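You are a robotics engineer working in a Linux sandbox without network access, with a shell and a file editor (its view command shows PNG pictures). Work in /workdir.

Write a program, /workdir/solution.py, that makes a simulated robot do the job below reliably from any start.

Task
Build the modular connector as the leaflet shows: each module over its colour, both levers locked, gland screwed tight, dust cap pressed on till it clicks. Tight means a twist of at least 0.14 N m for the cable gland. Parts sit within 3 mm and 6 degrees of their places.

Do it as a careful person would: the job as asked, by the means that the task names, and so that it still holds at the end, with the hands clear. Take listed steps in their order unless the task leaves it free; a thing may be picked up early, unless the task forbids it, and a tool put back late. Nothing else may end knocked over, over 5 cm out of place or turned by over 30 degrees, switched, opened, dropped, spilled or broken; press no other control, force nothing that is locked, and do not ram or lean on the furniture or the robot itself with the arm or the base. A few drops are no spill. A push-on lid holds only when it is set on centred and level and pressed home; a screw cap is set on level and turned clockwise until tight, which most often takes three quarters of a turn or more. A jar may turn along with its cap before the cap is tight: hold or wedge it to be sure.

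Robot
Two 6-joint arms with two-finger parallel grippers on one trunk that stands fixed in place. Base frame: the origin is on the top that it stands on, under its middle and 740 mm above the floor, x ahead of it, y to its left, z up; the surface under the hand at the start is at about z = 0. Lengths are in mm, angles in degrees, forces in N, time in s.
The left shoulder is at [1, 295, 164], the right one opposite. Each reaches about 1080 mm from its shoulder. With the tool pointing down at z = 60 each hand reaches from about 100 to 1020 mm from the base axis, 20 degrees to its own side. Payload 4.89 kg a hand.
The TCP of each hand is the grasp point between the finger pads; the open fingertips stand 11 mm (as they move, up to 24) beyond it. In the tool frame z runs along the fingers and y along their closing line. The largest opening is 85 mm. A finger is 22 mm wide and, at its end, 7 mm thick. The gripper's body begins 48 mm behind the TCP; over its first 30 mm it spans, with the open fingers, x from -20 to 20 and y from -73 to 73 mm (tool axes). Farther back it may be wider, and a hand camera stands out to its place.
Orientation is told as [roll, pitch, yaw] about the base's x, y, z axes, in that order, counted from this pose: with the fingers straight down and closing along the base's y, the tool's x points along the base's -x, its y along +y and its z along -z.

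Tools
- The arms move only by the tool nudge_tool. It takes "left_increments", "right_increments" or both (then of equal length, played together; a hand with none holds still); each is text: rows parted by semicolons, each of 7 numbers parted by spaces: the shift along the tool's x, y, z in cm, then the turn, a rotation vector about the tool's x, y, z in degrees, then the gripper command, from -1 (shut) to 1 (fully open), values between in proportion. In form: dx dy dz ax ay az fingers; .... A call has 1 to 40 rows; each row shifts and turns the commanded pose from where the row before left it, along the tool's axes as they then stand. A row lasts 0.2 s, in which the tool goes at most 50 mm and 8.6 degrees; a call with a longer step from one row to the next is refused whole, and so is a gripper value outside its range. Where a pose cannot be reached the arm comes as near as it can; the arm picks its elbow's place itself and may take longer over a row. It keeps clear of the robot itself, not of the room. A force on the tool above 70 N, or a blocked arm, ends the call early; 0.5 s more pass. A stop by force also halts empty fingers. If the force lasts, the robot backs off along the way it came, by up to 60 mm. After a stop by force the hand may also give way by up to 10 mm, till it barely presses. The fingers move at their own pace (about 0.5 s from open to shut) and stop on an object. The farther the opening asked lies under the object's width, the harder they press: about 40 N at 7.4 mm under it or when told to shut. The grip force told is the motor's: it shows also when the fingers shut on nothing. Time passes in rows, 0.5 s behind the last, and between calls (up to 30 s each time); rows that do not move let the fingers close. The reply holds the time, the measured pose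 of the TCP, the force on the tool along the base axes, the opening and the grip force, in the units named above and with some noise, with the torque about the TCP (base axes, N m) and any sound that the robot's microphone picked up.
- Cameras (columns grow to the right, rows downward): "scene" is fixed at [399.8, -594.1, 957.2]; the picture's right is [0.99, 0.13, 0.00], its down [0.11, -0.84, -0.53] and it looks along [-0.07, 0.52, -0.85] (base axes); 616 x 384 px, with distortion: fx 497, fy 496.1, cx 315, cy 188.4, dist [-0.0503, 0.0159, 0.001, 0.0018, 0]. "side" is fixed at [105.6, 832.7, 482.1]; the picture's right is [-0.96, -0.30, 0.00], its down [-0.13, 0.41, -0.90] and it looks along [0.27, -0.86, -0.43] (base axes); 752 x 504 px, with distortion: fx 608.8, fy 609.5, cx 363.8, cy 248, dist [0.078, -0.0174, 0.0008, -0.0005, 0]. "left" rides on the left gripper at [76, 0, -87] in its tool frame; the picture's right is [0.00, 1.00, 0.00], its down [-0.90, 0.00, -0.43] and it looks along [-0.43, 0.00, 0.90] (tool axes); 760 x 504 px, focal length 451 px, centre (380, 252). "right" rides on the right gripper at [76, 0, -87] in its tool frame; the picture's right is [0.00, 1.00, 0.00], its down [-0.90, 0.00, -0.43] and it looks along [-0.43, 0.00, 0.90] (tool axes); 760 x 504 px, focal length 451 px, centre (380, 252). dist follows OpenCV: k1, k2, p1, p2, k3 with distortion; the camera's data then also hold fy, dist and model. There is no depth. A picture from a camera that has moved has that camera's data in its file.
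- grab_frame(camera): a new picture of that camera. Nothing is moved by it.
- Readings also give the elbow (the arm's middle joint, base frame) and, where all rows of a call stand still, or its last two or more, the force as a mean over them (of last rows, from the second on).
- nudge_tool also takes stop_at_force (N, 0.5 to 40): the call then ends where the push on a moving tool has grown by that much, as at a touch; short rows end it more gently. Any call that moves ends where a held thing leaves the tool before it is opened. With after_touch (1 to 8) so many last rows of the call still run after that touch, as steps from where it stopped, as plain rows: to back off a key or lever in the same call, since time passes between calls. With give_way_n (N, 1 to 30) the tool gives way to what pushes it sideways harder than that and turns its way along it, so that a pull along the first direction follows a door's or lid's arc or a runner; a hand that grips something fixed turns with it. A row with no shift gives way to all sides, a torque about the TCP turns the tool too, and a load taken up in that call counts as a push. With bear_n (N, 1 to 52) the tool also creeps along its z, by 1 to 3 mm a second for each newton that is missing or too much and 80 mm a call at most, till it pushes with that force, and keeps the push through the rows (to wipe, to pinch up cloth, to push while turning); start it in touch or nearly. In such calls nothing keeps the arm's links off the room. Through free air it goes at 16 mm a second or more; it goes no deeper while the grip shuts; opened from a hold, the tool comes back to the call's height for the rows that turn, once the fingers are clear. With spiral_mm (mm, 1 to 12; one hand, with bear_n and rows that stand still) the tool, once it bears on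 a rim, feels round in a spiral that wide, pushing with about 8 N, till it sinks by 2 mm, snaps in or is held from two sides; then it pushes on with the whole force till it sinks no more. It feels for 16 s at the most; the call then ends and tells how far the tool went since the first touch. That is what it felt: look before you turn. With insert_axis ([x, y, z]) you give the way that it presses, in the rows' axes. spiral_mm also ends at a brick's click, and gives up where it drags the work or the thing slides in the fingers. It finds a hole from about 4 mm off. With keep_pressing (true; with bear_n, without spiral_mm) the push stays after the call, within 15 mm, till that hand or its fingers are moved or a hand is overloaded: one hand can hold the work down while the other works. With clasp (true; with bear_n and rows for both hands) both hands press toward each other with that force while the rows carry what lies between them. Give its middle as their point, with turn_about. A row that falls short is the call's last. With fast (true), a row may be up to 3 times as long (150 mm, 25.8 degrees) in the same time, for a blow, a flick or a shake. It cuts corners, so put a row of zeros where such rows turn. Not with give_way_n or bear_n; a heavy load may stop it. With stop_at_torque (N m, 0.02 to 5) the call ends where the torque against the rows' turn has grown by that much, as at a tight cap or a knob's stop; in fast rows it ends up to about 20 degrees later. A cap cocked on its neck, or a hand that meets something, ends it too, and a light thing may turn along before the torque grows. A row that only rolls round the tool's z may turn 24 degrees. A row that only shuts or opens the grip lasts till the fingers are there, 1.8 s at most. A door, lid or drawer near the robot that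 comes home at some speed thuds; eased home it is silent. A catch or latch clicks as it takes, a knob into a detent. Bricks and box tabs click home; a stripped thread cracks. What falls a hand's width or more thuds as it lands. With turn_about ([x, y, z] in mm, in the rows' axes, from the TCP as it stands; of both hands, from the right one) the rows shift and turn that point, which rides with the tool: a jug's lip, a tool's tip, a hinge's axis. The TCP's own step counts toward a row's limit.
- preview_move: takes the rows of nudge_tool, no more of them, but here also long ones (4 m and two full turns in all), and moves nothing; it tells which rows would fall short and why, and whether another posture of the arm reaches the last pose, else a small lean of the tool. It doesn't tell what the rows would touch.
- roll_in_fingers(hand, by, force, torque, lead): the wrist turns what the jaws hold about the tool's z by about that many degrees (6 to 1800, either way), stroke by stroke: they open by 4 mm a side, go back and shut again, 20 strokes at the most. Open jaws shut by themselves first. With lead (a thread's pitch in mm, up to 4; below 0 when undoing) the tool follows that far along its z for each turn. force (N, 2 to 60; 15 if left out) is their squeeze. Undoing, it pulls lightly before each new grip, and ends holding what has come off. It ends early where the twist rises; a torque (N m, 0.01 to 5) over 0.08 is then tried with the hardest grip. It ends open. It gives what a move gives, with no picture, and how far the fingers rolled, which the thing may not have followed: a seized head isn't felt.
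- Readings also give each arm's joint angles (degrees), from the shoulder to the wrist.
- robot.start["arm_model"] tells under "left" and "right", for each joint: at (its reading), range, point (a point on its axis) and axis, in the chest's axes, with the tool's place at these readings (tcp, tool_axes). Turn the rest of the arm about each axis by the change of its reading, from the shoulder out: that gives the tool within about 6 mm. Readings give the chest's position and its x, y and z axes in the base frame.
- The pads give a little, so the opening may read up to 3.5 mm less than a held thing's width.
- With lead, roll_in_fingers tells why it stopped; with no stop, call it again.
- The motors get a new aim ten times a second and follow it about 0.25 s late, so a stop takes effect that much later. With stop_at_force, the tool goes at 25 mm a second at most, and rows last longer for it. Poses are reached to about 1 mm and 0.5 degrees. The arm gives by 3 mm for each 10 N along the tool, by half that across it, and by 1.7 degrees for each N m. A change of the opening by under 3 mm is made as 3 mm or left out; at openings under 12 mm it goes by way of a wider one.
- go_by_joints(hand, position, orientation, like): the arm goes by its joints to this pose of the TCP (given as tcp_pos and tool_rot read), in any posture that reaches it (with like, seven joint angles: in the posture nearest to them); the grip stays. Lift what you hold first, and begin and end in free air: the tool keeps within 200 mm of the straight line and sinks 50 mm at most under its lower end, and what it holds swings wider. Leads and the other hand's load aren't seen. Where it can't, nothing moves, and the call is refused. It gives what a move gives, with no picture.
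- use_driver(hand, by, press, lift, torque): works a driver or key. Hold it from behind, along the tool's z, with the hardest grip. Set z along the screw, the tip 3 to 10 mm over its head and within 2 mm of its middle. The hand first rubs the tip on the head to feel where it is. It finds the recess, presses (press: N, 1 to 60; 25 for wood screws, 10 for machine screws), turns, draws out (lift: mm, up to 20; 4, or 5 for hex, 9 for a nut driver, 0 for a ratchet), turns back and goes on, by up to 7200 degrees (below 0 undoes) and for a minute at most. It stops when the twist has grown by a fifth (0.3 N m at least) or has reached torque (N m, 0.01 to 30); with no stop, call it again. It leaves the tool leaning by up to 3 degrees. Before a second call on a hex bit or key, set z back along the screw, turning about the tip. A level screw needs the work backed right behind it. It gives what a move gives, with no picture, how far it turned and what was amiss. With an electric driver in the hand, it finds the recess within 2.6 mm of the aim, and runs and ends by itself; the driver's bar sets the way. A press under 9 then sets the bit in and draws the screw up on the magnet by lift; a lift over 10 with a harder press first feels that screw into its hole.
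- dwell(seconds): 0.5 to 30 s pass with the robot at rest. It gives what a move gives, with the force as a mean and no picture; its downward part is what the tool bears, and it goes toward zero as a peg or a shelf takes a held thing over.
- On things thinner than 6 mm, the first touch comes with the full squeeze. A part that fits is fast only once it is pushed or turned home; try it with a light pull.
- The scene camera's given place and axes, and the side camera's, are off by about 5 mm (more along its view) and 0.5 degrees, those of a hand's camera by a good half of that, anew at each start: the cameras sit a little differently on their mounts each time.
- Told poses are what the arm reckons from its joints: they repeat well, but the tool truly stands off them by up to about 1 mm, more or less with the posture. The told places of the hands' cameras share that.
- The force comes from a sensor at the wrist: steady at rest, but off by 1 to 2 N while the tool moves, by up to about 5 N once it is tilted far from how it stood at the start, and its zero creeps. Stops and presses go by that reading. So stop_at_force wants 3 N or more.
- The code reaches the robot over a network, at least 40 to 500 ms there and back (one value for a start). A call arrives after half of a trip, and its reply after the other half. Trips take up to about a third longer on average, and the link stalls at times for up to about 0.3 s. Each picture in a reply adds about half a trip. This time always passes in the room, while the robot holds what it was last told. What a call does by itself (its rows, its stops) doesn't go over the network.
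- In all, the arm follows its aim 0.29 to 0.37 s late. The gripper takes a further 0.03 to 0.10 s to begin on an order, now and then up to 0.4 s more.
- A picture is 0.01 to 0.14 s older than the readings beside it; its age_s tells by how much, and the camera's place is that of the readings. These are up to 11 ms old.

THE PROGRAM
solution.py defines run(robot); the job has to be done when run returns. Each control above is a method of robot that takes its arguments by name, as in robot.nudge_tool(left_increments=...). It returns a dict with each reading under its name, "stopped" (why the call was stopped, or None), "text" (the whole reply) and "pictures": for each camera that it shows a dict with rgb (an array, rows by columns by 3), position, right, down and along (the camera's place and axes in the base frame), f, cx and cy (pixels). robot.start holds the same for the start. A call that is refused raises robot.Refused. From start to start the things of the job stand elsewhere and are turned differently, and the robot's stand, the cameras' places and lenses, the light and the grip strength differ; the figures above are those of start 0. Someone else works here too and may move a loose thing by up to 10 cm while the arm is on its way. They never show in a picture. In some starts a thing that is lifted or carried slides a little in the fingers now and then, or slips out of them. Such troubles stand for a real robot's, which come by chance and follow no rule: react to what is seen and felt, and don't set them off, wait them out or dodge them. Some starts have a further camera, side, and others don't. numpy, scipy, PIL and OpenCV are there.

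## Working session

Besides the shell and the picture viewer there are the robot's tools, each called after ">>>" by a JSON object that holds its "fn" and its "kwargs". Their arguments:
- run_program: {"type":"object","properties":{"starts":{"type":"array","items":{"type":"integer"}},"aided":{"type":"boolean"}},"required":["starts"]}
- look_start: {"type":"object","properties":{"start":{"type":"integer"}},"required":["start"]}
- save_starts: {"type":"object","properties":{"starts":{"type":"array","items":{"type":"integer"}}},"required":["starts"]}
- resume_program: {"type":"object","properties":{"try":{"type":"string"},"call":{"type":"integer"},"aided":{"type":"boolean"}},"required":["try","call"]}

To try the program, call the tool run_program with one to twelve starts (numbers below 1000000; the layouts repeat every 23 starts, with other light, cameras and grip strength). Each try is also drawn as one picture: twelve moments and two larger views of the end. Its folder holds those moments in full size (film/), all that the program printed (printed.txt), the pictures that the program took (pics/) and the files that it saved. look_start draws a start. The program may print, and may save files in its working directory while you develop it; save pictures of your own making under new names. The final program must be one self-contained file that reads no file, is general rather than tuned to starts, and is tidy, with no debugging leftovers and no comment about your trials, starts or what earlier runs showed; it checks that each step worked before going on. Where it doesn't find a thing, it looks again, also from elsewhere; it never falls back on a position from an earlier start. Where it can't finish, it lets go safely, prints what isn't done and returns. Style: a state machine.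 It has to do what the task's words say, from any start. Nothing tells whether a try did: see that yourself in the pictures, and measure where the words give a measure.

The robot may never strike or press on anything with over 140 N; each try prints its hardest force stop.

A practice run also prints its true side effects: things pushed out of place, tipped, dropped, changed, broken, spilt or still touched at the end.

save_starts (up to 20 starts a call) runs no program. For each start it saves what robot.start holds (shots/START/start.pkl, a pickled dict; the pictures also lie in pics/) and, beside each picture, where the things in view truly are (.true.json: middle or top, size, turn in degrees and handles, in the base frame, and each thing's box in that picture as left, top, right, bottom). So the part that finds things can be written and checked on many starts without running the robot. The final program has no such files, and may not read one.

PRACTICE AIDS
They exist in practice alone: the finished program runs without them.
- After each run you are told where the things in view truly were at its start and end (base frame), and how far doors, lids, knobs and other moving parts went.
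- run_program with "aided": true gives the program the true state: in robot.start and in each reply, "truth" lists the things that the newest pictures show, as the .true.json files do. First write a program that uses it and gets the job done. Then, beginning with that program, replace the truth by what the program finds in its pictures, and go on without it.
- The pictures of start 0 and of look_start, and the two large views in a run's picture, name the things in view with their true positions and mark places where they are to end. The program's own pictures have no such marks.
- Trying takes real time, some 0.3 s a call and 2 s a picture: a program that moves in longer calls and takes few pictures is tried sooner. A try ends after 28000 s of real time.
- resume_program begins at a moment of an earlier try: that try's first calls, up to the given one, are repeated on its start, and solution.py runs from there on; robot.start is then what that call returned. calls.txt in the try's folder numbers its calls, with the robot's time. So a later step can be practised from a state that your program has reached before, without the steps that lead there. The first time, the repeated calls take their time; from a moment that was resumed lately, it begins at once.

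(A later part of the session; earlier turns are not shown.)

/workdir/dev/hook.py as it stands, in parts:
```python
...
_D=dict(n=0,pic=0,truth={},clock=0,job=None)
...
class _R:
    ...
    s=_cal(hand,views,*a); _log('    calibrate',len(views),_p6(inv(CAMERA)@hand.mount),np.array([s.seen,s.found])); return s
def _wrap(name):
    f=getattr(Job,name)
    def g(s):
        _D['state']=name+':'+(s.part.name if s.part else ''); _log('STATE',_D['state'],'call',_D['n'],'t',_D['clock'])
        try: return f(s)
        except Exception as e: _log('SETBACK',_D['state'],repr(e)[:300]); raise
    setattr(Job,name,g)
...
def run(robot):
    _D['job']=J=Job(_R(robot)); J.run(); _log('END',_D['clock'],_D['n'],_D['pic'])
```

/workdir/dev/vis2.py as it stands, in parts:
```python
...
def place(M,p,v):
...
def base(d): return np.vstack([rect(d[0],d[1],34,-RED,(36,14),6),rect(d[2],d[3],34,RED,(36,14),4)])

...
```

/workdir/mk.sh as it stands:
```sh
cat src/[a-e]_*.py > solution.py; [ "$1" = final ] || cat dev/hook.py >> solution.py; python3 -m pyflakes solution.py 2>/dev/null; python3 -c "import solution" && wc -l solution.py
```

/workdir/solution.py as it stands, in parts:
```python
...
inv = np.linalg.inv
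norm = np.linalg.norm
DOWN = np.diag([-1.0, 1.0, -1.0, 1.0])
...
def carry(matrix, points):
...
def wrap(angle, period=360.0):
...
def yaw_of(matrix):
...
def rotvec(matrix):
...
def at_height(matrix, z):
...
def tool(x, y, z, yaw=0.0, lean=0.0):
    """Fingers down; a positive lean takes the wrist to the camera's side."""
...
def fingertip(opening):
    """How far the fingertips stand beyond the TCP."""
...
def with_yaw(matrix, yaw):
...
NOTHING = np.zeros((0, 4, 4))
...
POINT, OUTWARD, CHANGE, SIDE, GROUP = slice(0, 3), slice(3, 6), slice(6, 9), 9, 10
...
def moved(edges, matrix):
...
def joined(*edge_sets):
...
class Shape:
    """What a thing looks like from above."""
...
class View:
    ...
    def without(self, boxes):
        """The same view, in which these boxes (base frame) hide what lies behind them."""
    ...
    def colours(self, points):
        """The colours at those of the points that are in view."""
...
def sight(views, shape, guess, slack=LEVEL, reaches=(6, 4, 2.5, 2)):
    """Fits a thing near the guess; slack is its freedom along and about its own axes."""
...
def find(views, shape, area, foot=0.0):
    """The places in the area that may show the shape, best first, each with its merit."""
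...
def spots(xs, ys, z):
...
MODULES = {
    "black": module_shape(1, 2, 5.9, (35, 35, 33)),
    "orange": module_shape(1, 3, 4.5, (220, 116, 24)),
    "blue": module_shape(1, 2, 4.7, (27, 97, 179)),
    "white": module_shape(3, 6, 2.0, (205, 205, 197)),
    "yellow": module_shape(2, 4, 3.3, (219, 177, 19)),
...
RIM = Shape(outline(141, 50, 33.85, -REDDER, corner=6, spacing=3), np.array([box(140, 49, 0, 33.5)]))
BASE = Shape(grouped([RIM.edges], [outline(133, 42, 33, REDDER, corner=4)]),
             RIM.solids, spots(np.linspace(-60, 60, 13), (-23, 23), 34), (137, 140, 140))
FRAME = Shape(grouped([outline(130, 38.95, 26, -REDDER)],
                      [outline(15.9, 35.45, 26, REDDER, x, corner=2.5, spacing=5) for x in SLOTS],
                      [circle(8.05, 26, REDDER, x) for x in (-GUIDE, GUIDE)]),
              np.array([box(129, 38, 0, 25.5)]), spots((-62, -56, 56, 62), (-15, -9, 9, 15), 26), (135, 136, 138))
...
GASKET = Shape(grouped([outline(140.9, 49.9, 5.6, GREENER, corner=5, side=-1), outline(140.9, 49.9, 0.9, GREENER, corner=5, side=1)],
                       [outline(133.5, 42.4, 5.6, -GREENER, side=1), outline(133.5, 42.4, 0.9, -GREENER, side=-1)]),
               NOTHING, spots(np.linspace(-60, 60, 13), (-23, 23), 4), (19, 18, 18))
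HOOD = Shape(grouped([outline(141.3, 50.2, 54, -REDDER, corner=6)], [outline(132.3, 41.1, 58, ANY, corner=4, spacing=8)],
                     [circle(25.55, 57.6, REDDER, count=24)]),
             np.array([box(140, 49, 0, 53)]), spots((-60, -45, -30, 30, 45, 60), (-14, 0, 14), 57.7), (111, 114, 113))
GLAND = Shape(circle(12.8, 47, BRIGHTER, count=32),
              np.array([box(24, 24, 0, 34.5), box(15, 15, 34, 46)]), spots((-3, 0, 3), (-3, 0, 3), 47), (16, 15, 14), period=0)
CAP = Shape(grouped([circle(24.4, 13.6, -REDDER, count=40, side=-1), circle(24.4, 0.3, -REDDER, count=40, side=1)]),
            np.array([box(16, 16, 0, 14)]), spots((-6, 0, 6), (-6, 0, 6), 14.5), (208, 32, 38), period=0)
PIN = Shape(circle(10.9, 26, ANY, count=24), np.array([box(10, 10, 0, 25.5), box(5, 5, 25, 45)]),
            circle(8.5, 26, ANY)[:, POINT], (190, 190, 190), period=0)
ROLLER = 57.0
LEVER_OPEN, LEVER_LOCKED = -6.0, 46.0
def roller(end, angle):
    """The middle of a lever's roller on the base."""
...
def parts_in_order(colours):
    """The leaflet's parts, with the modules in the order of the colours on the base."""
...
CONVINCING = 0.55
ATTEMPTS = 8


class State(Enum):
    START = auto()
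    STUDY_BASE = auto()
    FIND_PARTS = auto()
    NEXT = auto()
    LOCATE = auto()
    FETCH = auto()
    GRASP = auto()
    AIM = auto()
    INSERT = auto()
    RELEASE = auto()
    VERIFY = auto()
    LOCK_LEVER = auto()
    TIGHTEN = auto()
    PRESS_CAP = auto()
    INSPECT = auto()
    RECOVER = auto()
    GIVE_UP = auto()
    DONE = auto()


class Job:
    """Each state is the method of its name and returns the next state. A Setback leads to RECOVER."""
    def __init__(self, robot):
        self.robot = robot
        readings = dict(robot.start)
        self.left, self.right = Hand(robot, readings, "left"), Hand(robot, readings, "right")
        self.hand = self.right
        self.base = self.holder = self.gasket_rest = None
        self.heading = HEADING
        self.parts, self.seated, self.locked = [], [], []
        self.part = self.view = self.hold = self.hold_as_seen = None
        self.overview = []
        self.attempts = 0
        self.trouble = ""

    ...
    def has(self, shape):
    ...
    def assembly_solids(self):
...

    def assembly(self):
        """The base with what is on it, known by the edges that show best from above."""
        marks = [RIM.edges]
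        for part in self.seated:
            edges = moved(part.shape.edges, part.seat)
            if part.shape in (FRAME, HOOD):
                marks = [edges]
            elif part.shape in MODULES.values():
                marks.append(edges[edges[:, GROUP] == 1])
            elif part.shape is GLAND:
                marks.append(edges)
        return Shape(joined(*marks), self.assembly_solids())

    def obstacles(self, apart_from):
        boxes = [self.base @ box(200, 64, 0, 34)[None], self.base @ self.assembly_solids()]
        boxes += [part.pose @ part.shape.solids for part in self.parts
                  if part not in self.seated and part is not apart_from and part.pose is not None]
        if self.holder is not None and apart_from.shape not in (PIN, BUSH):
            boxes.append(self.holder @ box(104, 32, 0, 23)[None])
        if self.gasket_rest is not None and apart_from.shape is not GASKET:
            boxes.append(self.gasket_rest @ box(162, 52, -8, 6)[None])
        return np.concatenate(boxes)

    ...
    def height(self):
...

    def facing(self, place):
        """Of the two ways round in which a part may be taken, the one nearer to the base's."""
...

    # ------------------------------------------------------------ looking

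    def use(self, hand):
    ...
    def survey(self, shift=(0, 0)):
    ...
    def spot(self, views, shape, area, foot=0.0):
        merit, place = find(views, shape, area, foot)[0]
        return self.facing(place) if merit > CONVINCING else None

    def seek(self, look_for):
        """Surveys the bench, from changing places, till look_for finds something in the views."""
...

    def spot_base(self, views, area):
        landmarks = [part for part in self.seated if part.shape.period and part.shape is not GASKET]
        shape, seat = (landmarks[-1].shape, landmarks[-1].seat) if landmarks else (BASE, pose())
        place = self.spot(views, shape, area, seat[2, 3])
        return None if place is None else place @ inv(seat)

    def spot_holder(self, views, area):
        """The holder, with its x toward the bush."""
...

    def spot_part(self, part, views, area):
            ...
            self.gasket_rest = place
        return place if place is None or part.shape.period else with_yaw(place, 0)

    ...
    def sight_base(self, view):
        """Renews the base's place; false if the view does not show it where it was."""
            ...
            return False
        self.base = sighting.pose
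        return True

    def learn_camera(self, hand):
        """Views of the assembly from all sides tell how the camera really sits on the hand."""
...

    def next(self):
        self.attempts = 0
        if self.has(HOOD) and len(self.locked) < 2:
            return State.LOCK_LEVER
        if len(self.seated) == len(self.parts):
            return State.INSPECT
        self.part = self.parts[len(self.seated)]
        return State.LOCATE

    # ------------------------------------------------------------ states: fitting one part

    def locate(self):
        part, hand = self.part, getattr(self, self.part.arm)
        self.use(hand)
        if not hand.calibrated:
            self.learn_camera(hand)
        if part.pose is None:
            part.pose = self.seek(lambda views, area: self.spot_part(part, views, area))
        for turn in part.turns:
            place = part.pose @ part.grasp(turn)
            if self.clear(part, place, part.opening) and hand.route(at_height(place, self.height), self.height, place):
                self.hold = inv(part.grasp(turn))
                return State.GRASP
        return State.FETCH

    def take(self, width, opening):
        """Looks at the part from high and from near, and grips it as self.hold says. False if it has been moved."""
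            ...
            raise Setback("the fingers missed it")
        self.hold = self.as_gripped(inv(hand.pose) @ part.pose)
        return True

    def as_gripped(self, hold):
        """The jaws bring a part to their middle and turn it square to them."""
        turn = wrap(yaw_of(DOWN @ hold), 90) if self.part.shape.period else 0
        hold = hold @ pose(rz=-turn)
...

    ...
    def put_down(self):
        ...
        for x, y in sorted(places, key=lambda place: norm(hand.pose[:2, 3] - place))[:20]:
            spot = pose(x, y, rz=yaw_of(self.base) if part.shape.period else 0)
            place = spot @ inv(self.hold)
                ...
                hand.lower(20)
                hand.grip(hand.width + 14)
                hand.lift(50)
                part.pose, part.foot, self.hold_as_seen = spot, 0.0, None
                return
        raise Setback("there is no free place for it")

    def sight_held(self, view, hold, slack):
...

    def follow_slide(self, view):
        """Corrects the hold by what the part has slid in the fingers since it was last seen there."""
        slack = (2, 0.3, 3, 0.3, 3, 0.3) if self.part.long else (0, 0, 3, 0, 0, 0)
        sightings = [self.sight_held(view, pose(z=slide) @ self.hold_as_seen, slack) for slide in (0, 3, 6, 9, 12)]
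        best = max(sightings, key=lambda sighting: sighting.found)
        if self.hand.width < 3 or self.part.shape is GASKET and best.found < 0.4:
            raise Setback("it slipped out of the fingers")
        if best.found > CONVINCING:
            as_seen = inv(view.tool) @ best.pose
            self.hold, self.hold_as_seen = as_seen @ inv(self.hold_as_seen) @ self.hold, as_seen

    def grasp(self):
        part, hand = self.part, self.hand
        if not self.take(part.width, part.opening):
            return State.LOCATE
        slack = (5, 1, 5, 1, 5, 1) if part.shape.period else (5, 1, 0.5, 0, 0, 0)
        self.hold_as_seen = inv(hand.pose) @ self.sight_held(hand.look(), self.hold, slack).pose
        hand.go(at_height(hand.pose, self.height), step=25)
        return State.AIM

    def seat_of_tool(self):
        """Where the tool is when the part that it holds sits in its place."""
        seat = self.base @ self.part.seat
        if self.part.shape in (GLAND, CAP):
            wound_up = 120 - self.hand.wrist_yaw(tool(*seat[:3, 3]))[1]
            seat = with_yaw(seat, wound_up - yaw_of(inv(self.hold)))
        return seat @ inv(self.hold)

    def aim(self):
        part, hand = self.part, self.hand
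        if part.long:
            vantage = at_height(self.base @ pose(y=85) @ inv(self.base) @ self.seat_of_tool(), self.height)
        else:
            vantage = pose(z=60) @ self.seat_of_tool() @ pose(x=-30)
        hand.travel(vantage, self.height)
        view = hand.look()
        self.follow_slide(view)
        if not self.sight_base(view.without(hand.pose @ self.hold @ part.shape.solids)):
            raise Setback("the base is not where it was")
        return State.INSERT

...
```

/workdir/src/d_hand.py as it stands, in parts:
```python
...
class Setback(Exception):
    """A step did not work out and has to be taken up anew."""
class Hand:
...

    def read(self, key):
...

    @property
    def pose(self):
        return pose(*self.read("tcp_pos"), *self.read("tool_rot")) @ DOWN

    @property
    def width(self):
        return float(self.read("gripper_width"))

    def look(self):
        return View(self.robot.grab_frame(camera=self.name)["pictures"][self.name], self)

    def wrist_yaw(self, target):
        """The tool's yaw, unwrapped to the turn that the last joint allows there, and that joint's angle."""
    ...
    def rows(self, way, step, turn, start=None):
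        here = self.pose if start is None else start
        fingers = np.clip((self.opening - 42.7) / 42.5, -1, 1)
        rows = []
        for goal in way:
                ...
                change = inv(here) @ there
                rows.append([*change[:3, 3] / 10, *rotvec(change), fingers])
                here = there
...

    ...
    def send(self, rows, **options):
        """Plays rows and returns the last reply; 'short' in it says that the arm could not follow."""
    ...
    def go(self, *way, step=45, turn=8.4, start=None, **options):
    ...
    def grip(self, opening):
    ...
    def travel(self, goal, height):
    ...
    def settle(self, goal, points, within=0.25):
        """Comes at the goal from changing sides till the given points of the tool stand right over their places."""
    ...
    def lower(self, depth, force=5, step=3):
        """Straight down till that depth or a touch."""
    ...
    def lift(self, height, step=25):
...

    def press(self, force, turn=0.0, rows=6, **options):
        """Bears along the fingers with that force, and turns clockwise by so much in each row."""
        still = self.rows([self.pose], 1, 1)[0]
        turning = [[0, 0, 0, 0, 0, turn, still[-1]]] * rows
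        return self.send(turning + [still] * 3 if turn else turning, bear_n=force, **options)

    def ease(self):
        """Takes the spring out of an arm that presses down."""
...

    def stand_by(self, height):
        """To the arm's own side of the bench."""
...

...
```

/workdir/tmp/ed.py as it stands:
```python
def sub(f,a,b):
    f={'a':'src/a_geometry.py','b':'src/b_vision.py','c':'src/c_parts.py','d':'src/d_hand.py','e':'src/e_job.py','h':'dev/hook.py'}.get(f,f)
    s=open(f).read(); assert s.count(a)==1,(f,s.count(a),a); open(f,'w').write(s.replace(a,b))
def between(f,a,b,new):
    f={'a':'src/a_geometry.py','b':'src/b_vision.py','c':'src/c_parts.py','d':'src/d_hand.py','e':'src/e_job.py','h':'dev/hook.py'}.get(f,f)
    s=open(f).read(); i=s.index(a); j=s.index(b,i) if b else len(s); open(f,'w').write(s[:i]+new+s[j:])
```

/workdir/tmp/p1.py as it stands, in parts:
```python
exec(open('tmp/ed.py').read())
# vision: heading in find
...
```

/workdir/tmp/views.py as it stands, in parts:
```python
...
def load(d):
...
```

```bash
cd /workdir && cat > tmp/p2.py <<'EOF'
exec(open('tmp/ed.py').read())
sub('d','''    def look(self):''','''    @property
    def twist(self):
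        return float(self.read("wrist_torque")[2])

    def look(self):''')
sub('d','''        still = self.rows([self.pose], 1, 1)[0]
        turning = [[0, 0, 0, 0, 0, turn, still[-1]]] * rows
        return self.send(turning + [still] * 3 if turn else turning, bear_n=force, **options)
''','''        return self.send([[0, 0, 0, 0, 0, turn, self.fingers]] * rows + [[0] * 6 + [self.fingers]] * 3, bear_n=force, **options)
''')
sub('d','def press(self, force, turn=0.0, rows=6, **options):','def press(self, force, rows=3, turn=0.0, **options):')
sub('d','''        fingers = np.clip((self.opening - 42.7) / 42.5, -1, 1)
''','')
sub('d','*rotvec(change), fingers])','*rotvec(change), self.fingers])')
sub('d','''    @property
    def twist(self):''','''    @property
    def fingers(self):
        return np.clip((self.opening - 42.7) / 42.5, -1, 1)

    @property
    def twist(self):''')
sub('e','ATTEMPTS = 8\n','ATTEMPTS = 3\nSETBACKS = 6\nTIGHT = 0.24\n')
sub('e','    AIM = auto()\n','    AIM = auto()\n    FIND_BASE = auto()\n')
sub('e','        self.attempts = 0\n        self.trouble','        self.attempts = self.setbacks = 0\n        self.trouble')
between('e','    def assembly(self):','    def obstacles','''    def assembly(self):
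        """The base with what is on it, known by the edges that show best from above."""
        marks, face, colour = [RIM.edges], BASE.face, BASE.colour
        for part in self.seated:
            edges = moved(part.shape.edges, part.seat)
            if part.shape in (FRAME, HOOD):
                marks, face, colour = [edges], carry(part.seat, part.shape.face), part.shape.colour
            elif part.shape in MODULES.values():
                marks.append(edges[edges[:, GROUP] == 1])
            elif part.shape is GLAND:
                marks.append(edges)
        return Shape(joined(*marks), self.assembly_solids(), face, colour)

''')
between('e','    def facing(self, place):','    # ------------------------------------------------------------ looking','')
sub('e','''        merit, place = find(views, shape, area, foot)[0]
        return self.facing(place) if merit > CONVINCING else None''','''        merit, place = find(views, shape, area, foot, self.heading)[0]
        return place if merit > CONVINCING else None''')
between('e','    def spot_base(self','    def spot_holder','''    def spot_base(self, views, area):
        return self.spot(views, self.assembly() if self.seated else BASE, area)

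''')
sub('e','return place if place is None or part.shape.period else with_yaw(place, 0)','return with_yaw(place, 0) if place is not None and part.shape.round else place')
sub('e','''        self.base = sighting.pose
        return True

    def learn''','''        self.base, self.heading = sighting.pose, yaw_of(sighting.pose)
        return True

    def learn''')
sub('e','''        self.base = sighting.pose

    def read_label''','''        self.base, self.heading = sighting.pose, yaw_of(sighting.pose)

    def read_label''')
sub('e','turn = wrap(yaw_of(DOWN @ hold), 90) if self.part.shape.period else 0','turn = 0 if self.part.shape.round else wrap(yaw_of(DOWN @ hold), 90)')
sub('e','rz=yaw_of(self.base) if part.shape.period else 0)','rz=0 if part.shape.round else self.heading)')
sub('e','''        self.hold = self.as_gripped(inv(hand.pose) @ part.pose)
''','''        self.hold, hand.holding = self.as_gripped(inv(hand.pose) @ part.pose), True
''')
sub('e','''                hand.grip(hand.width + 14)
                hand.lift(50)
                part.pose, part.foot, self.hold_as_seen = spot, 0.0, None
''','''                hand.let_go(hand.width + 14)
                part.pose, part.foot = spot, 0.0
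''')
sub('d','''    def stand_by(self, height):''','''    def let_go(self, opening):
        self.holding = False
        self.grip(opening)
        self.go(self.pose @ pose(z=-45), step=15)

    def stand_by(self, height):''')
between('e','    def next(self):','    # ------------------------------------------------------------ states: fitting','''    def next(self):
        if self.has(HOOD) and len(self.locked) < 2:
            return State.LOCK_LEVER
        if len(self.seated) == len(self.parts):
            return State.INSPECT
        self.part = self.parts[len(self.seated)]
        return State.LOCATE

    def find_base(self):
        """Looks for a base that is no longer where it was."""
        self.count_attempt("the base cannot be seen well enough")
        self.hand.go(at_height(self.hand.pose, 250))
        self.base = self.seek(self.spot_base)
        self.heading = yaw_of(self.base)
        return State.AIM if self.hand.holding else State.NEXT

    def count_attempt(self, trouble):
        self.attempts += 1
        if self.attempts > ATTEMPTS:
            raise Setback(trouble)

    def step_done(self):
        self.attempts = self.setbacks = 0
        return State.NEXT

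''')
between('e','    def follow_slide(self',None,'''    def follow_slide(self, view):
        """Corrects the hold by what the part has slid in the fingers since it was last seen there."""
        part, hand = self.part, self.hand
        if part.shape is PIN:
            return
        slack = (2, 0.3, 3, 0.3, 3, 0.3) if part.long else (0, 0, 3, 0, 0, 0)
        sightings = [self.sight_held(view, pose(z=slide) @ self.hold_as_seen, slack) for slide in (0, 3, 6, 9, 12)]
        best = max(sightings, key=lambda sighting: sighting.found)
        if part.shape is GASKET and best.found < 0.4:
            hand.holding = False
            raise Setback("it slipped out of the fingers")
        if best.found > CONVINCING:
            as_seen = inv(view.tool) @ best.pose
            self.hold, self.hold_as_seen = as_seen @ inv(self.hold_as_seen) @ self.hold, as_seen

    def grasp(self):
        part, hand = self.part, self.hand
        if not self.take(part.width, part.opening):
            self.count_attempt("it is never where it was seen")
            return State.LOCATE
        slack = (5, 1, 0.5, 0, 0, 0) if part.shape.round else (5, 1, 5, 1, 5, 1)
        self.hold_as_seen = inv(hand.pose) @ self.sight_held(hand.look(), self.hold, slack).pose
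        self.attempts, part.pose, hand.heard = 0, None, ""
        hand.go(at_height(hand.pose, self.height), step=25)
        return State.AIM

    def seat_of_tool(self):
        """Where the tool is when the part that it holds sits in its place."""
        seat = self.base @ self.part.seat
        if self.part.shape in (GLAND, CAP):
            wound_up = 120 - self.hand.wrist_yaw(tool(*seat[:3, 3]))[1]
            seat = with_yaw(seat, wound_up - yaw_of(inv(self.hold)))
        return seat @ inv(self.hold)

    def aim(self):
        part, hand = self.part, self.hand
        if part.long:
            vantage = at_height(self.base @ pose(y=85) @ inv(self.base) @ self.seat_of_tool(), self.height)
        else:
            vantage = pose(z=max(60, 130 - self.seat_of_tool()[2, 3])) @ self.seat_of_tool() @ pose(x=-30)
        hand.travel(vantage, self.height)
        view = hand.look()
        self.follow_slide(view)
        seen = self.sight_base(view.without(hand.pose @ self.hold @ part.shape.solids))
        return State.INSERT if seen else State.FIND_BASE

    def insert(self):
        part, hand = self.part, self.hand
        above = pose(z=part.hover) @ self.seat_of_tool()
        hand.go(at_height(above, max(hand.pose[2, 3], above[2, 3])), above, step=25)
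        corners = spots((-60, 60) if part.long else [0], [0] if part.shape.round else (-15, 15), part.entry - part.hover)
        hand.settle(above, carry(self.hold, corners))
        if part.shape is GASKET:
            self.follow_slide(hand.look())
            hand.lower(self.gap() + part.tips - 1, force=4, step=2)
        else:
            hand.lower(part.hover + 4)
            if self.gap() > 1.5:
                self.follow_slide(hand.look())
            if self.stuck():
                hand.press(8, rows=0, spiral_mm=2.5)
                hand.ease()
                self.follow_slide(hand.look())
        if self.stuck():
            hand.go(at_height(hand.pose, above[2, 3]), step=15)
            self.count_attempt("it does not go in")
            return State.AIM
        return State.TIGHTEN if part.shape is GLAND else State.RELEASE

    def gap(self):
        """How high the held part stands over its seat."""
        return (self.hand.pose @ self.hold)[2, 3] - self.part.seat[2, 3]

    def stuck(self):
        return self.gap() > 0.6 * self.part.entry

    def release(self):
        self.hand.let_go(self.part.opening)
        return State.PRESS_CAP if self.part.shape is CAP else State.VERIFY

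    def touch_top(self):
        """Comes down on the part with shut fingers; returns how high it stands over its seat."""
        part, hand = self.part, self.hand
        top = carry(part.seat @ part.shape.solids[-1], [0, 0, 1])[2] + fingertip(0)
        hand.opening = 0
        hand.go(at_height(hand.pose, top + 25), at_height(hand.pose, top + 25))
        hand.lower(32)
        return hand.pose[2, 3] - top

    def sight_seated(self, part):
        """How high the part stands over its seat, or None if no view shows it there."""
        hand = self.hand
        hand.opening = 85
        for shift in (pose(x=-15), pose(-15, 0, -20, rz=-60), pose(x=-20, rz=120)):
            hand.go(at_height(hand.pose, max(140, part.seat[2, 3] + 105)) @ shift)
            view = hand.look()
            others = np.concatenate([NOTHING] + [other.seat @ other.shape.solids for other in self.seated if other is not part])
            if self.sight_base(view):
                sighting = sight([view.without(self.base @ others)], part.shape, self.base @ part.seat,
                                 (0.5, 0.5, 4, 1, 1, 1), (9, 6, 4, 2.5, 2))
                if sighting.found > 0.45:
                    return sighting.pose[2, 3] - part.seat[2, 3]
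        return None

    def verify(self):
        part = self.part
        if part.shape is PIN:
            gap = self.touch_top()
            self.hand.lift(30)
        self.seated.append(part)
        if part.shape is not PIN:
            gap = self.sight_seated(part)
        if gap is None or not -5 < gap < 2:
            self.seated.pop()
            raise Setback("it is not in its place")
        return self.step_done()

    # ------------------------------------------------------------ states: levers, gland and cap

    def lever_is_up(self, view, end):
        """The dark roller hides the bench where it stands."""
        locked, open_ = (view.colours(carry(self.base, spots((-2, 0, 2), np.linspace(-24, 24, 13), 0) + roller(end, angle)))
                         for angle in (LEVER_LOCKED, LEVER_OPEN))
        return len(locked) > 5 and len(open_) > 5 and np.median(locked[:, 1]) < 0.45 * np.median(open_[:, 1])

    def lock_lever(self):
        """One hand holds the hood down while the other swings a lever up by its roller."""
        end = -1 if -1 not in self.locked else 1
        on_left = (carry(self.base, [end, 0, 0]) - self.base[:3, 3])[1] > 0
        turner, holder = (self.left, self.right) if on_left else (self.right, self.left)
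        for hand in sorted((turner, holder), key=lambda hand: hand.parked):
            hand.stand_by(self.height)
        self.hand, outward = turner, 0 if end < 0 else 180

        def on_roller(angle):
            return self.base @ tool(*roller(end, angle), outward, 15) @ pose(z=6 - fingertip(ROLLER + 3))

        turner.opening = 80
        turner.travel(on_roller(LEVER_OPEN) @ pose(z=-150), self.height)
        if not self.sight_base(turner.look()):
            self.use(turner)
            return State.FIND_BASE

        holder.opening = 0
        on_hood = self.base @ tool(end * 36, 0, 100, outward + 180, 12) @ pose(z=-fingertip(0))
        holder.travel(on_hood @ pose(z=-12), self.height)
        holder.go(on_hood @ pose(z=6), step=3, stop_at_force=5)
        holder.press(40, keep_pressing=True)

        turner.go(on_roller(LEVER_OPEN) @ pose(z=-50), step=30)
        if turner.go(on_roller(LEVER_OPEN), step=6, stop_at_force=10)["stopped"]:
            raise Setback("the fingers met something beside the lever")
        turner.grip(0)
        last = LEVER_OPEN
        for angle in (10, 20, 26, 32, 38, 44, 48, 52, 54):
            reply = turner.go(*map(on_roller, np.linspace(last, angle, 5)[1:]), start=on_roller(last), stop_at_force=30)
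            last = angle
            if reply["stopped"] or angle > 46 and norm(turner.read("ft_force")) > 20:
                break
        turner.go(on_roller(LEVER_LOCKED), start=on_roller(last))
        turner.grip(80)
        holder.go(holder.pose @ pose(z=-60), step=15)
        holder.opening = 85
        holder.stand_by(self.height)
        turner.go(turner.pose @ pose(z=-110), step=25)
        view = turner.look()
        self.sight_base(view)
        if last < LEVER_LOCKED - 3 or not self.lever_is_up(view, end):
            raise Setback("a lever is not locked")
        self.locked.append(end)
        return self.step_done()

    def tighten(self):
        """Turns the gland stroke by stroke, and bears on it meanwhile so that the base does not turn along."""
        hand, part = self.hand, self.part
        wound_up, zero = hand.pose, hand.twist
        for stroke in range(1, 10):
            hand.press(20, rows=37, turn=6, stop_at_torque=0.13)
            for force in range(20, 35):
                hand.press(force, rows=1, turn=3)
                twist = hand.twist - zero
                if not 0.1 < twist < TIGHT:
                    break
            hand.ease()
            if twist >= TIGHT and self.gap() < -3:
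                part.seat = pose(z=89)
                return State.RELEASE
            hand.holding = False
            hand.grip(part.opening)
            hand.go(at_height(wound_up, max(hand.pose[2, 3], wound_up[2, 3] - stroke - 1.5)), turn=23)
            hand.grip(0)
        raise Setback("the gland does not come tight")

    def press_cap(self):
        hand = self.hand
        self.touch_top()
        for force in (20, 30, 40, 50):
            if "snap" not in hand.heard:
                hand.press(force)
        hand.lift(40, step=15)
        if "snap" not in hand.heard:
            raise Setback("the cap does not click")
        self.part.seat = pose(z=127)
        return State.VERIFY

    # ------------------------------------------------------------ states: the end

    def inspect(self):
        self.hand.stand_by(self.height)
        print("The connector is built.")
        return State.DONE

    def recover(self):
        self.hand.look()
        if not self.hand.holding:
            self.hand.opening = 85
            self.hand.go(at_height(self.hand.pose, 220))
            self.hand.look()
            self.use(self.hand)
            self.survey()
        return State.GIVE_UP

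    def give_up(self):
        print("Not done:", self.part and self.part.name, self.trouble)
        return State.DONE


def run(robot):
    Job(robot).run()
''')
# hook: state dumps and resume
sub('h',"""        try: return f(s)
""","""        _pk.dump((_D['n'],name,_dump(s)),open('s.pkl','ab'))
        try: return f(s)
""")
sub('h','def _wrap(name):','''def _dump(J):
    plain=lambda o,skip:{k:v for k,v in vars(o).items() if k not in skip}
    return dict(job=plain(J,('robot','left','right','hand','parts','seated','part','view','overview')),hand=J.hand.name,part=J.part and J.part.name,seated=[p.name for p in J.seated],
      parts=[dict(name=p.name,pose=p.pose,foot=p.foot,seat=p.seat) for p in J.parts],hands={h.name:plain(h,('robot','readings','random')) for h in(J.left,J.right)})
def _load(J,d):
    vars(J).update(d['job']); J.hand=getattr(J,d['hand'])
    for n,h in d['hands'].items(): vars(getattr(J,n)).update(h)
    J.parts=parts_in_order([p['name'].split()[0] for p in d['parts'][3:9]]) if d['parts'] else []
    for p,q in zip(J.parts,d['parts']): vars(p).update(q)
    by={p.name:p for p in J.parts}; J.part=by.get(d['part']); J.seated=[by[n] for n in d['seated']]
_RESUME=None
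def _before(J,name): return name
def _wrap(name):''')
sub('h',"""    _D['job']=J=Job(_R(robot)); J.run()""","""    _D['job']=J=Job(_R(robot))
    if _RESUME:
        import base64; _D['n'],name,d=_pk.loads(base64.b64decode(_RESUME)); _load(J,d); J.start=lambda:State[_before(J,name).upper()]
    J.run()""")
EOF
python3 tmp/p2.py
cat > tmp/res.py <<'EOF'
# usage: res.py RUN pattern [nth] [extra.py] : builds solution.py to resume RUN at the entry of a state
import sys,glob,pickle,base64,os,re
d=glob.glob(f'/workdir/runs/*{sys.argv[1]}*')[-1]; f=open(d+'/s.pkl','rb'); S=[]
try:
    while 1: S.append(pickle.load(f))
except EOFError: pass
S=[s for s in S if re.search(sys.argv[2],f"{s[1]}:{s[2]['part']}")]; s=S[int(sys.argv[3]) if len(sys.argv)>3 else 0]
os.system('cd /workdir; sh mk.sh >/dev/null')
open('/workdir/solution.py','a').write(f"_RESUME={base64.b64encode(pickle.dumps(s))!r}\n"+(open(sys.argv[4]).read() if len(sys.argv)>4 else ''))
print(d.split('/')[-1],'call',s[0],s[1],s[2]['part'])
EOF
sh mk.sh; head -12 src/d_hand.py
```

```text
1293 solution.py


# ---------------------------------------------------------------- the arms

GIVE = 0.3  # mm by which the arm yields to each newton


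class Setback(Exception):
    """A step did not work out and has to be taken up anew."""


class Hand:
```

>>> {"fn": "run_program", "kwargs": {"starts": [55,56,57,58,59,60,61,62], "aided": true}}

```text
start 55: the program ran to its end; ended at 691 s after 503 calls; force stops 0; side effects: none; picture: runs/032_start55/film.png
truly, at the start (base frame, mm): base housing middle [277.0, -90.0, 17.0], turned -80.0 degrees; module frame middle [170.0, 260.0, 13.0], turned -84.0 degrees; guide pin middle [375.0, -60.0, 29.0], turned -90.0 degrees; guide bush middle [375.0, -100.0, 25.0], turned -90.0 degrees; power module middle [463.0, -113.0, 18.0], turned -115.0 degrees; pin module middle [176.0, -115.0, 18.0], turned -61.0 degrees; air module middle [276.0, -215.0, 18.0], turned -105.0 degrees; signal module middle [177.0, -202.0, 18.0], turned -97.0 degrees; control module middle [468.0, -190.0, 18.0], turned -73.0 degrees; profile gasket middle [314.0, 96.0, 11.0], turned 13.0 degrees; connector hood middle [425.0, 269.0, 29.0], turned -69.0 degrees; cable gland middle [287.0, 337.0, 23.0], turned -59.0 degrees; dust cap middle [440.0, -16.0, 7.0], turned -114.0 degrees; parts carton middle [695.0, -420.0, 75.0], turned -92.0 degrees; leaflet middle [655.0, -25.0, 133.0], turned -85.0 degrees; gasket rest middle [314.0, 96.0, 4.0], turned 13.0 degrees
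truly, at the end (base frame, mm): base housing middle [281.0, -93.0, 17.0], turned -81.0 degrees; guide pin middle [272.0, -35.0, 55.0], turned -81.0 degrees; guide bush middle [291.0, -151.0, 51.0], turned -80.0 degrees; power module middle [274.0, -51.0, 47.0], turned -81.0 degrees; pin module middle [277.0, -68.0, 47.0], turned -81.0 degrees; air module middle [280.0, -85.0, 47.0], turned -81.0 degrees; control module middle [286.0, -119.0, 47.0], turned -80.0 degrees; earth module middle [289.0, -136.0, 47.0], turned -81.0 degrees; profile gasket middle [282.0, -93.0, 37.0], turned 99.0 degrees; connector hood middle [282.0, -93.0, 69.0], turned -81.0 degrees; cable gland middle [282.0, -93.0, 112.0], turned 10.0 degrees; dust cap middle [282.0, -93.0, 135.0], turned -47.0 degrees; right locking lever middle [293.0, -164.0, 48.0], turned to 52.0 degrees (shut 0.0, open 52.0); left locking lever middle [269.0, -22.0, 48.0], turned to 52.0 degrees (shut 0.0, open 52.0); leaflet middle [655.0, -25.0, 133.0], turned -85.0 degrees; gasket rest middle [314.0, 96.0, 4.0], turned 13.0 degrees
truly, parts that move: right locking lever turns from 0 (shut) to 52 (open) degrees: -0 at the start, -0 to 52 on the way, 52 at the end; left locking lever turns from 0 (shut) to 52 (open) degrees: -0 at the start, -0 to 52 on the way, 52 at the end
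The connector is built.

start 56: the program ran to its end; ended at 518 s after 429 calls; force stops 0; side effects: none; picture: runs/032_start56/film.png
truly, at the start (base frame, mm): base housing middle [273.0, -26.0, 17.0], turned -68.0 degrees; module frame middle [264.0, 258.0, 13.0], turned -73.0 degrees; guide pin middle [375.0, -60.0, 29.0], turned -90.0 degrees; guide bush middle [375.0, -100.0, 25.0], turned -90.0 degrees; power module middle [383.0, -150.0, 18.0], turned -73.0 degrees; pin module middle [178.0, -136.0, 18.0], turned -119.0 degrees; air module middle [467.0, -294.0, 18.0], turned -77.0 degrees; signal module middle [402.0, -301.0, 18.0], turned -100.0 degrees; control module middle [243.0, -205.0, 18.0], turned -99.0 degrees; earth module middle [321.0, -303.0, 18.0], turned -121.0 degrees; profile gasket middle [218.0, 115.0, 11.0], turned 1.0 degrees; connector hood middle [370.0, 248.0, 29.0], turned -105.0 degrees; cable gland middle [327.0, 371.0, 23.0], turned -118.0 degrees; dust cap middle [432.0, -58.0, 7.0], turned -108.0 degrees; parts carton middle [695.0, -420.0, 75.0], turned -92.0 degrees; leaflet middle [633.0, -22.0, 133.0], turned -89.0 degrees
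truly, at the end (base frame, mm): base housing middle [275.0, -27.0, 17.0], turned -68.0 degrees; module frame middle [275.0, -27.0, 37.0], turned -69.0 degrees; guide pin middle [253.0, 28.0, 55.0], turned -69.0 degrees; guide bush middle [296.0, -82.0, 51.0], turned -69.0 degrees; power module middle [259.0, 14.0, 47.0], turned -68.0 degrees; pin module middle [265.0, -3.0, 47.0], turned -69.0 degrees; air module middle [272.0, -19.0, 47.0], turned -69.0 degrees; signal module middle [278.0, -35.0, 47.0], turned -68.0 degrees; control module middle [285.0, -51.0, 47.0], turned -69.0 degrees; earth module middle [290.0, -67.0, 47.0], turned -68.0 degrees; profile gasket middle [275.0, -27.0, 37.0], turned -69.0 degrees; connector hood middle [275.0, -27.0, 69.0], turned -69.0 degrees; cable gland middle [327.0, 371.0, 23.0], turned -118.0 degrees; dust cap middle [432.0, -58.0, 7.0], turned -108.0 degrees; right locking lever middle [306.0, -106.0, 16.0], turned to -0.0 degrees (shut 0.0, open 52.0); left locking lever middle [248.0, 40.0, 48.0], turned to 52.0 degrees (shut 0.0, open 52.0)
truly, parts that move: right locking lever turns from 0 (shut) to 52 (open) degrees: -0 at the start, -0 to -0 on the way, -0 at the end; left locking lever turns from 0 (shut) to 52 (open) degrees: -0 at the start, -0 to 52 on the way, 52 at the end
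Not done: hood the left arm was stopped on its way

start 57: the program ran to its end; ended at 729 s after 510 calls; force stops 0; side effects: none; picture: runs/032_start57/film.png
truly, at the start (base frame, mm): base housing middle [289.0, -88.0, 17.0], turned -77.0 degrees; module frame middle [334.0, 244.0, 13.0], turned -107.0 degrees; guide pin middle [375.0, -60.0, 29.0], turned -90.0 degrees; guide bush middle [375.0, -100.0, 25.0], turned -90.0 degrees; power module middle [491.0, -104.0, 18.0], turned -104.0 degrees; pin module middle [339.0, -207.0, 18.0], turned -105.0 degrees; air module middle [432.0, -223.0, 18.0], turned -73.0 degrees; signal module middle [198.0, -218.0, 18.0], turned -56.0 degrees; control module middle [386.0, -270.0, 18.0], turned -124.0 degrees; earth module middle [260.0, -235.0, 18.0], turned -73.0 degrees; profile gasket middle [323.0, 91.0, 11.0], turned 7.0 degrees; connector hood middle [437.0, 280.0, 29.0], turned -100.0 degrees; cable gland middle [212.0, 332.0, 23.0], turned -59.0 degrees; dust cap middle [440.0, -43.0, 7.0], turned -92.0 degrees; parts carton middle [695.0, -420.0, 75.0], turned -92.0 degrees; leaflet middle [665.0, -9.0, 133.0], turned -85.0 degrees
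truly, at the end (base frame, mm): base housing middle [291.0, -88.0, 17.0], turned -78.0 degrees; module frame middle [291.0, -89.0, 37.0], turned -78.0 degrees; guide pin middle [279.0, -31.0, 55.0], turned -78.0 degrees; guide bush middle [303.0, -146.0, 51.0], turned -78.0 degrees; power module middle [282.0, -46.0, 47.0], turned -78.0 degrees; pin module middle [286.0, -63.0, 47.0], turned -78.0 degrees; air module middle [290.0, -80.0, 47.0], turned -79.0 degrees; signal module middle [293.0, -97.0, 47.0], turned -78.0 degrees; control module middle [296.0, -114.0, 47.0], turned -78.0 degrees; earth module middle [301.0, -131.0, 47.0], turned -78.0 degrees; profile gasket middle [292.0, -88.0, 37.0], turned -78.0 degrees; connector hood middle [292.0, -88.0, 69.0], turned -78.0 degrees; cable gland middle [292.0, -88.0, 112.0], turned 13.0 degrees; dust cap middle [292.0, -88.0, 135.0], turned -26.0 degrees; right locking lever middle [306.0, -158.0, 48.0], turned to 52.0 degrees (shut 0.0, open 52.0); left locking lever middle [276.0, -18.0, 48.0], turned to 52.0 degrees (shut 0.0, open 52.0)
truly, parts that move: right locking lever turns from 0 (shut) to 52 (open) degrees: -0 at the start, -0 to 52 on the way, 52 at the end; left locking lever turns from 0 (shut) to 52 (open) degrees: -0 at the start, -0 to 52 on the way, 52 at the end
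The connector is built.

start 58: the program ran to its end; ended at 897 s after 529 calls; force stops 0; side effects: none; picture: runs/032_start58/film.png
truly, at the start (base frame, mm): base housing middle [263.0, -78.0, 17.0], turned -88.0 degrees; module frame middle [278.0, 228.0, 13.0], turned -84.0 degrees; guide pin middle [375.0, -60.0, 29.0], turned -90.0 degrees; guide bush middle [375.0, -100.0, 25.0], turned -90.0 degrees; power module middle [356.0, -201.0, 18.0], turned -81.0 degrees; pin module middle [170.0, -195.0, 18.0], turned -105.0 degrees; air module middle [424.0, -188.0, 18.0], turned -82.0 degrees; signal module middle [360.0, -330.0, 18.0], turned -74.0 degrees; control module middle [432.0, -129.0, 18.0], turned -78.0 degrees; earth module middle [281.0, -303.0, 18.0], turned -104.0 degrees; profile gasket middle [263.0, 104.0, 11.0], turned 6.0 degrees; connector hood middle [438.0, 264.0, 29.0], turned -73.0 degrees; cable gland middle [229.0, 415.0, 23.0], turned -86.0 degrees; dust cap middle [387.0, 2.0, 7.0], turned -94.0 degrees; parts carton middle [695.0, -420.0, 75.0], turned -92.0 degrees; leaflet middle [649.0, 54.0, 133.0], turned -90.0 degrees
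truly, at the end (base frame, mm): base housing middle [270.0, -82.0, 17.0], turned -88.0 degrees; module frame middle [270.0, -82.0, 37.0], turned -88.0 degrees; guide pin middle [268.0, -23.0, 55.0], turned -88.0 degrees; guide bush middle [272.0, -141.0, 51.0], turned -88.0 degrees; power module middle [269.0, -39.0, 47.0], turned -88.0 degrees; air module middle [270.0, -73.0, 47.0], turned -88.0 degrees; signal module middle [270.0, -91.0, 47.0], turned -88.0 degrees; control module middle [271.0, -108.0, 47.0], turned -88.0 degrees; earth module middle [271.0, -125.0, 47.0], turned -88.0 degrees; profile gasket middle [271.0, -81.0, 37.0], turned 92.0 degrees; connector hood middle [271.0, -81.0, 69.0], turned -88.0 degrees; cable gland middle [271.0, -81.0, 112.0], turned -18.0 degrees; dust cap middle [271.0, -81.0, 135.0], turned -36.0 degrees; right locking lever middle [272.0, -153.0, 48.0], turned to 52.0 degrees (shut 0.0, open 52.0); left locking lever middle [267.0, -10.0, 48.0], turned to 52.0 degrees (shut 0.0, open 52.0); gasket rest middle [263.0, 104.0, 4.0], turned 6.0 degrees
truly, parts that move: right locking lever turns from 0 (shut) to 52 (open) degrees: -0 at the start, -0 to 52 on the way, 52 at the end; left locking lever turns from 0 (shut) to 52 (open) degrees: -0 at the start, -0 to 52 on the way, 52 at the end
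The connector is built.

start 59: the program ran to its end; ended at 784 s after 519 calls; force stops 0; side effects: none; picture: runs/032_start59/film.png
truly, at the start (base frame, mm): base housing middle [288.0, -58.0, 17.0], turned -73.0 degrees; module frame middle [244.0, 239.0, 13.0], turned -102.0 degrees; guide pin middle [375.0, -60.0, 29.0], turned -90.0 degrees; guide bush middle [375.0, -100.0, 25.0], turned -90.0 degrees; power module middle [364.0, -209.0, 18.0], turned -60.0 degrees; pin module middle [174.0, -179.0, 18.0], turned -109.0 degrees; air module middle [453.0, -216.0, 18.0], turned -127.0 degrees; signal module middle [367.0, -322.0, 18.0], turned -84.0 degrees; control module middle [285.0, -211.0, 18.0], turned -129.0 degrees; earth module middle [337.0, -275.0, 18.0], turned -101.0 degrees; profile gasket middle [314.0, 110.0, 11.0], turned 0.0 degrees; connector hood middle [400.0, 264.0, 29.0], turned -81.0 degrees; cable gland middle [248.0, 359.0, 23.0], turned -79.0 degrees; dust cap middle [417.0, 14.0, 7.0], turned -103.0 degrees; leaflet middle [639.0, 34.0, 133.0], turned -104.0 degrees; parts carton middle [695.0, -420.0, 75.0], turned -92.0 degrees
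truly, at the end (base frame, mm): base housing middle [290.0, -58.0, 17.0], turned -74.0 degrees; module frame middle [290.0, -58.0, 37.0], turned -74.0 degrees; guide pin middle [274.0, -2.0, 55.0], turned -74.0 degrees; guide bush middle [307.0, -115.0, 51.0], turned -74.0 degrees; power module middle [278.0, -17.0, 47.0], turned -74.0 degrees; pin module middle [283.0, -34.0, 47.0], turned -74.0 degrees; air module middle [288.0, -50.0, 47.0], turned -74.0 degrees; signal module middle [293.0, -67.0, 47.0], turned -74.0 degrees; control module middle [298.0, -84.0, 47.0], turned -74.0 degrees; earth module middle [302.0, -100.0, 47.0], turned -74.0 degrees; profile gasket middle [291.0, -59.0, 37.0], turned -74.0 degrees; connector hood middle [290.0, -58.0, 69.0], turned -74.0 degrees; cable gland middle [290.0, -58.0, 112.0], turned -10.0 degrees; dust cap middle [290.0, -58.0, 135.0], turned -33.0 degrees; right locking lever middle [310.0, -127.0, 48.0], turned to 52.0 degrees (shut 0.0, open 52.0); left locking lever middle [270.0, 11.0, 48.0], turned to 52.0 degrees (shut 0.0, open 52.0)
truly, parts that move: right locking lever turns from 0 (shut) to 52 (open) degrees: -0 at the start, -0 to 52 on the way, 52 at the end; left locking lever turns from 0 (shut) to 52 (open) degrees: -0 at the start, -0 to 52 on the way, 52 at the end
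The connector is built.

start 60: the program ran to its end; ended at 670 s after 507 calls; force stops 0; side effects: none; picture: runs/032_start60/film.png
truly, at the start (base frame, mm): base housing middle [247.0, -42.0, 17.0], turned -108.0 degrees; module frame middle [219.0, 299.0, 13.0], turned -84.0 degrees; guide pin middle [375.0, -60.0, 29.0], turned -90.0 degrees; guide bush middle [375.0, -100.0, 25.0], turned -90.0 degrees; power module middle [391.0, -217.0, 18.0], turned -109.0 degrees; pin module middle [278.0, -181.0, 18.0], turned -70.0 degrees; air module middle [470.0, -216.0, 18.0], turned -54.0 degrees; signal module middle [226.0, -297.0, 18.0], turned -117.0 degrees; control module middle [245.0, -244.0, 18.0], turned -54.0 degrees; earth module middle [301.0, -292.0, 18.0], turned -124.0 degrees; profile gasket middle [238.0, 133.0, 11.0], turned 21.0 degrees; connector hood middle [430.0, 269.0, 29.0], turned -91.0 degrees; cable gland middle [378.0, 388.0, 23.0], turned -115.0 degrees; dust cap middle [327.0, 10.0, 7.0], turned -105.0 degrees; parts carton middle [695.0, -420.0, 75.0], turned -92.0 degrees; leaflet middle [664.0, 18.0, 133.0], turned -99.0 degrees
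truly, at the end (base frame, mm): base housing middle [249.0, -42.0, 17.0], turned -109.0 degrees; module frame middle [249.0, -42.0, 37.0], turned -109.0 degrees; guide pin middle [269.0, 13.0, 55.0], turned -110.0 degrees; guide bush middle [230.0, -98.0, 51.0], turned -110.0 degrees; power module middle [264.0, -1.0, 47.0], turned -109.0 degrees; pin module middle [258.0, -18.0, 47.0], turned -109.0 degrees; air module middle [252.0, -34.0, 47.0], turned -110.0 degrees; signal module middle [246.0, -50.0, 47.0], turned -110.0 degrees; control module middle [241.0, -67.0, 47.0], turned -109.0 degrees; earth module middle [235.0, -84.0, 47.0], turned -110.0 degrees; profile gasket middle [249.0, -42.0, 37.0], turned 71.0 degrees; connector hood middle [249.0, -42.0, 69.0], turned -110.0 degrees; cable gland middle [249.0, -42.0, 112.0], turned -46.0 degrees; dust cap middle [249.0, -42.0, 135.0], turned -120.0 degrees; right locking lever middle [226.0, -110.0, 48.0], turned to 52.0 degrees (shut 0.0, open 52.0); left locking lever middle [273.0, 25.0, 48.0], turned to 52.0 degrees (shut 0.0, open 52.0)
truly, parts that move: right locking lever turns from 0 (shut) to 52 (open) degrees: -0 at the start, -0 to 52 on the way, 52 at the end; left locking lever turns from 0 (shut) to 52 (open) degrees: -0 at the start, -0 to 52 on the way, 52 at the end
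The connector is built.

start 61: the program ran to its end; ended at 105 s after 92 calls; force stops 0; side effects: none; picture: runs/032_start61/film.png
truly, at the start (base frame, mm): base housing middle [281.0, -22.0, 17.0], turned -90.0 degrees; module frame middle [316.0, 265.0, 13.0], turned -111.0 degrees; guide pin middle [375.0, -60.0, 29.0], turned -90.0 degrees; guide bush middle [375.0, -100.0, 25.0], turned -90.0 degrees; power module middle [467.0, -118.0, 18.0], turned -116.0 degrees; pin module middle [328.0, -163.0, 18.0], turned -79.0 degrees; air module middle [478.0, -193.0, 18.0], turned -74.0 degrees; signal module middle [345.0, -316.0, 18.0], turned -53.0 degrees; control module middle [349.0, -223.0, 18.0], turned -101.0 degrees; earth module middle [244.0, -165.0, 18.0], turned -113.0 degrees; profile gasket middle [224.0, 136.0, 11.0], turned 15.0 degrees; connector hood middle [450.0, 262.0, 29.0], turned -98.0 degrees; cable gland middle [323.0, 419.0, 23.0], turned -81.0 degrees; dust cap middle [372.0, 77.0, 7.0], turned -81.0 degrees; parts carton middle [695.0, -420.0, 75.0], turned -92.0 degrees; leaflet middle [652.0, 33.0, 133.0], turned -101.0 degrees
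truly, at the end (base frame, mm): base housing middle [281.0, -22.0, 17.0], turned -90.0 degrees; module frame middle [317.0, 263.0, 13.0], turned -109.0 degrees; guide pin middle [375.0, -60.0, 29.0], turned -90.0 degrees; guide bush middle [375.0, -100.0, 25.0], turned -90.0 degrees; power module middle [467.0, -118.0, 18.0], turned -116.0 degrees; pin module middle [328.0, -163.0, 18.0], turned -79.0 degrees; air module middle [478.0, -193.0, 18.0], turned -74.0 degrees; signal module middle [345.0, -316.0, 18.0], turned -53.0 degrees; control module middle [349.0, -223.0, 18.0], turned -101.0 degrees; earth module middle [244.0, -165.0, 18.0], turned -113.0 degrees; profile gasket middle [224.0, 136.0, 11.0], turned 15.0 degrees; connector hood middle [450.0, 262.0, 29.0], turned -98.0 degrees; cable gland middle [323.0, 419.0, 23.0], turned -81.0 degrees; dust cap middle [372.0, 77.0, 7.0], turned -81.0 degrees; gasket rest middle [224.0, 136.0, 4.0], turned 15.0 degrees; left locking lever middle [281.0, 63.0, 16.0], turned to -0.0 degrees (shut 0.0, open 52.0)
truly, parts that move: right locking lever turns from 0 (shut) to 52 (open) degrees: -0 at the start, -0 to -0 on the way, -0 at the end; left locking lever turns from 0 (shut) to 52 (open) degrees: -0 at the start, -0 to -0 on the way, -0 at the end
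Not done: module frame it slipped out of the fingers

start 62: the program ran to its end; ended at 671 s after 630 calls; force stops 0; side effects: none; picture: runs/032_start62/film.png
truly, at the start (base frame, mm): base housing middle [259.0, -25.0, 17.0], turned -79.0 degrees; module frame middle [173.0, 153.0, 13.0], turned -99.0 degrees; guide pin middle [375.0, -60.0, 29.0], turned -90.0 degrees; guide bush middle [375.0, -100.0, 25.0], turned -90.0 degrees; power module middle [386.0, -170.0, 18.0], turned -79.0 degrees; pin module middle [242.0, -194.0, 18.0], turned -75.0 degrees; air module middle [322.0, -222.0, 18.0], turned -102.0 degrees; signal module middle [219.0, -317.0, 18.0], turned -113.0 degrees; control module middle [441.0, -255.0, 18.0], turned -102.0 degrees; earth module middle [181.0, -237.0, 18.0], turned -76.0 degrees; profile gasket middle [306.0, 163.0, 11.0], turned -1.0 degrees; connector hood middle [451.0, 252.0, 29.0], turned -80.0 degrees; cable gland middle [176.0, 362.0, 23.0], turned -77.0 degrees; dust cap middle [337.0, 53.0, 7.0], turned -58.0 degrees; leaflet middle [619.0, 70.0, 133.0], turned -88.0 degrees; parts carton middle [695.0, -420.0, 75.0], turned -92.0 degrees
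truly, at the end (base frame, mm): base housing middle [261.0, -27.0, 17.0], turned -79.0 degrees; module frame middle [262.0, -27.0, 37.0], turned -79.0 degrees; guide pin middle [251.0, 31.0, 55.0], turned -79.0 degrees; guide bush middle [273.0, -85.0, 51.0], turned -79.0 degrees; power module middle [254.0, 15.0, 47.0], turned -79.0 degrees; pin module middle [257.0, -2.0, 47.0], turned -79.0 degrees; air module middle [260.0, -19.0, 47.0], turned -79.0 degrees; signal module middle [264.0, -36.0, 47.0], turned -79.0 degrees; control module middle [267.0, -53.0, 47.0], turned -79.0 degrees; earth module middle [270.0, -70.0, 47.0], turned -79.0 degrees; profile gasket middle [263.0, -28.0, 37.0], turned -79.0 degrees; connector hood middle [262.0, -28.0, 69.0], turned -79.0 degrees; cable gland middle [176.0, 362.0, 23.0], turned -77.0 degrees; dust cap middle [337.0, 53.0, 7.0], turned -58.0 degrees; right locking lever middle [275.0, -97.0, 48.0], turned to 52.0 degrees (shut 0.0, open 52.0); parts carton middle [695.0, -420.0, 75.0], turned -92.0 degrees
truly, parts that move: right locking lever turns from 0 (shut) to 52 (open) degrees: -0 at the start, -0 to 52 on the way, 52 at the end; left locking lever turns from 0 (shut) to 52 (open) degrees: -0 at the start, -0 to 52 on the way, 52 at the end
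Not done: cable gland no hand can get at it
```

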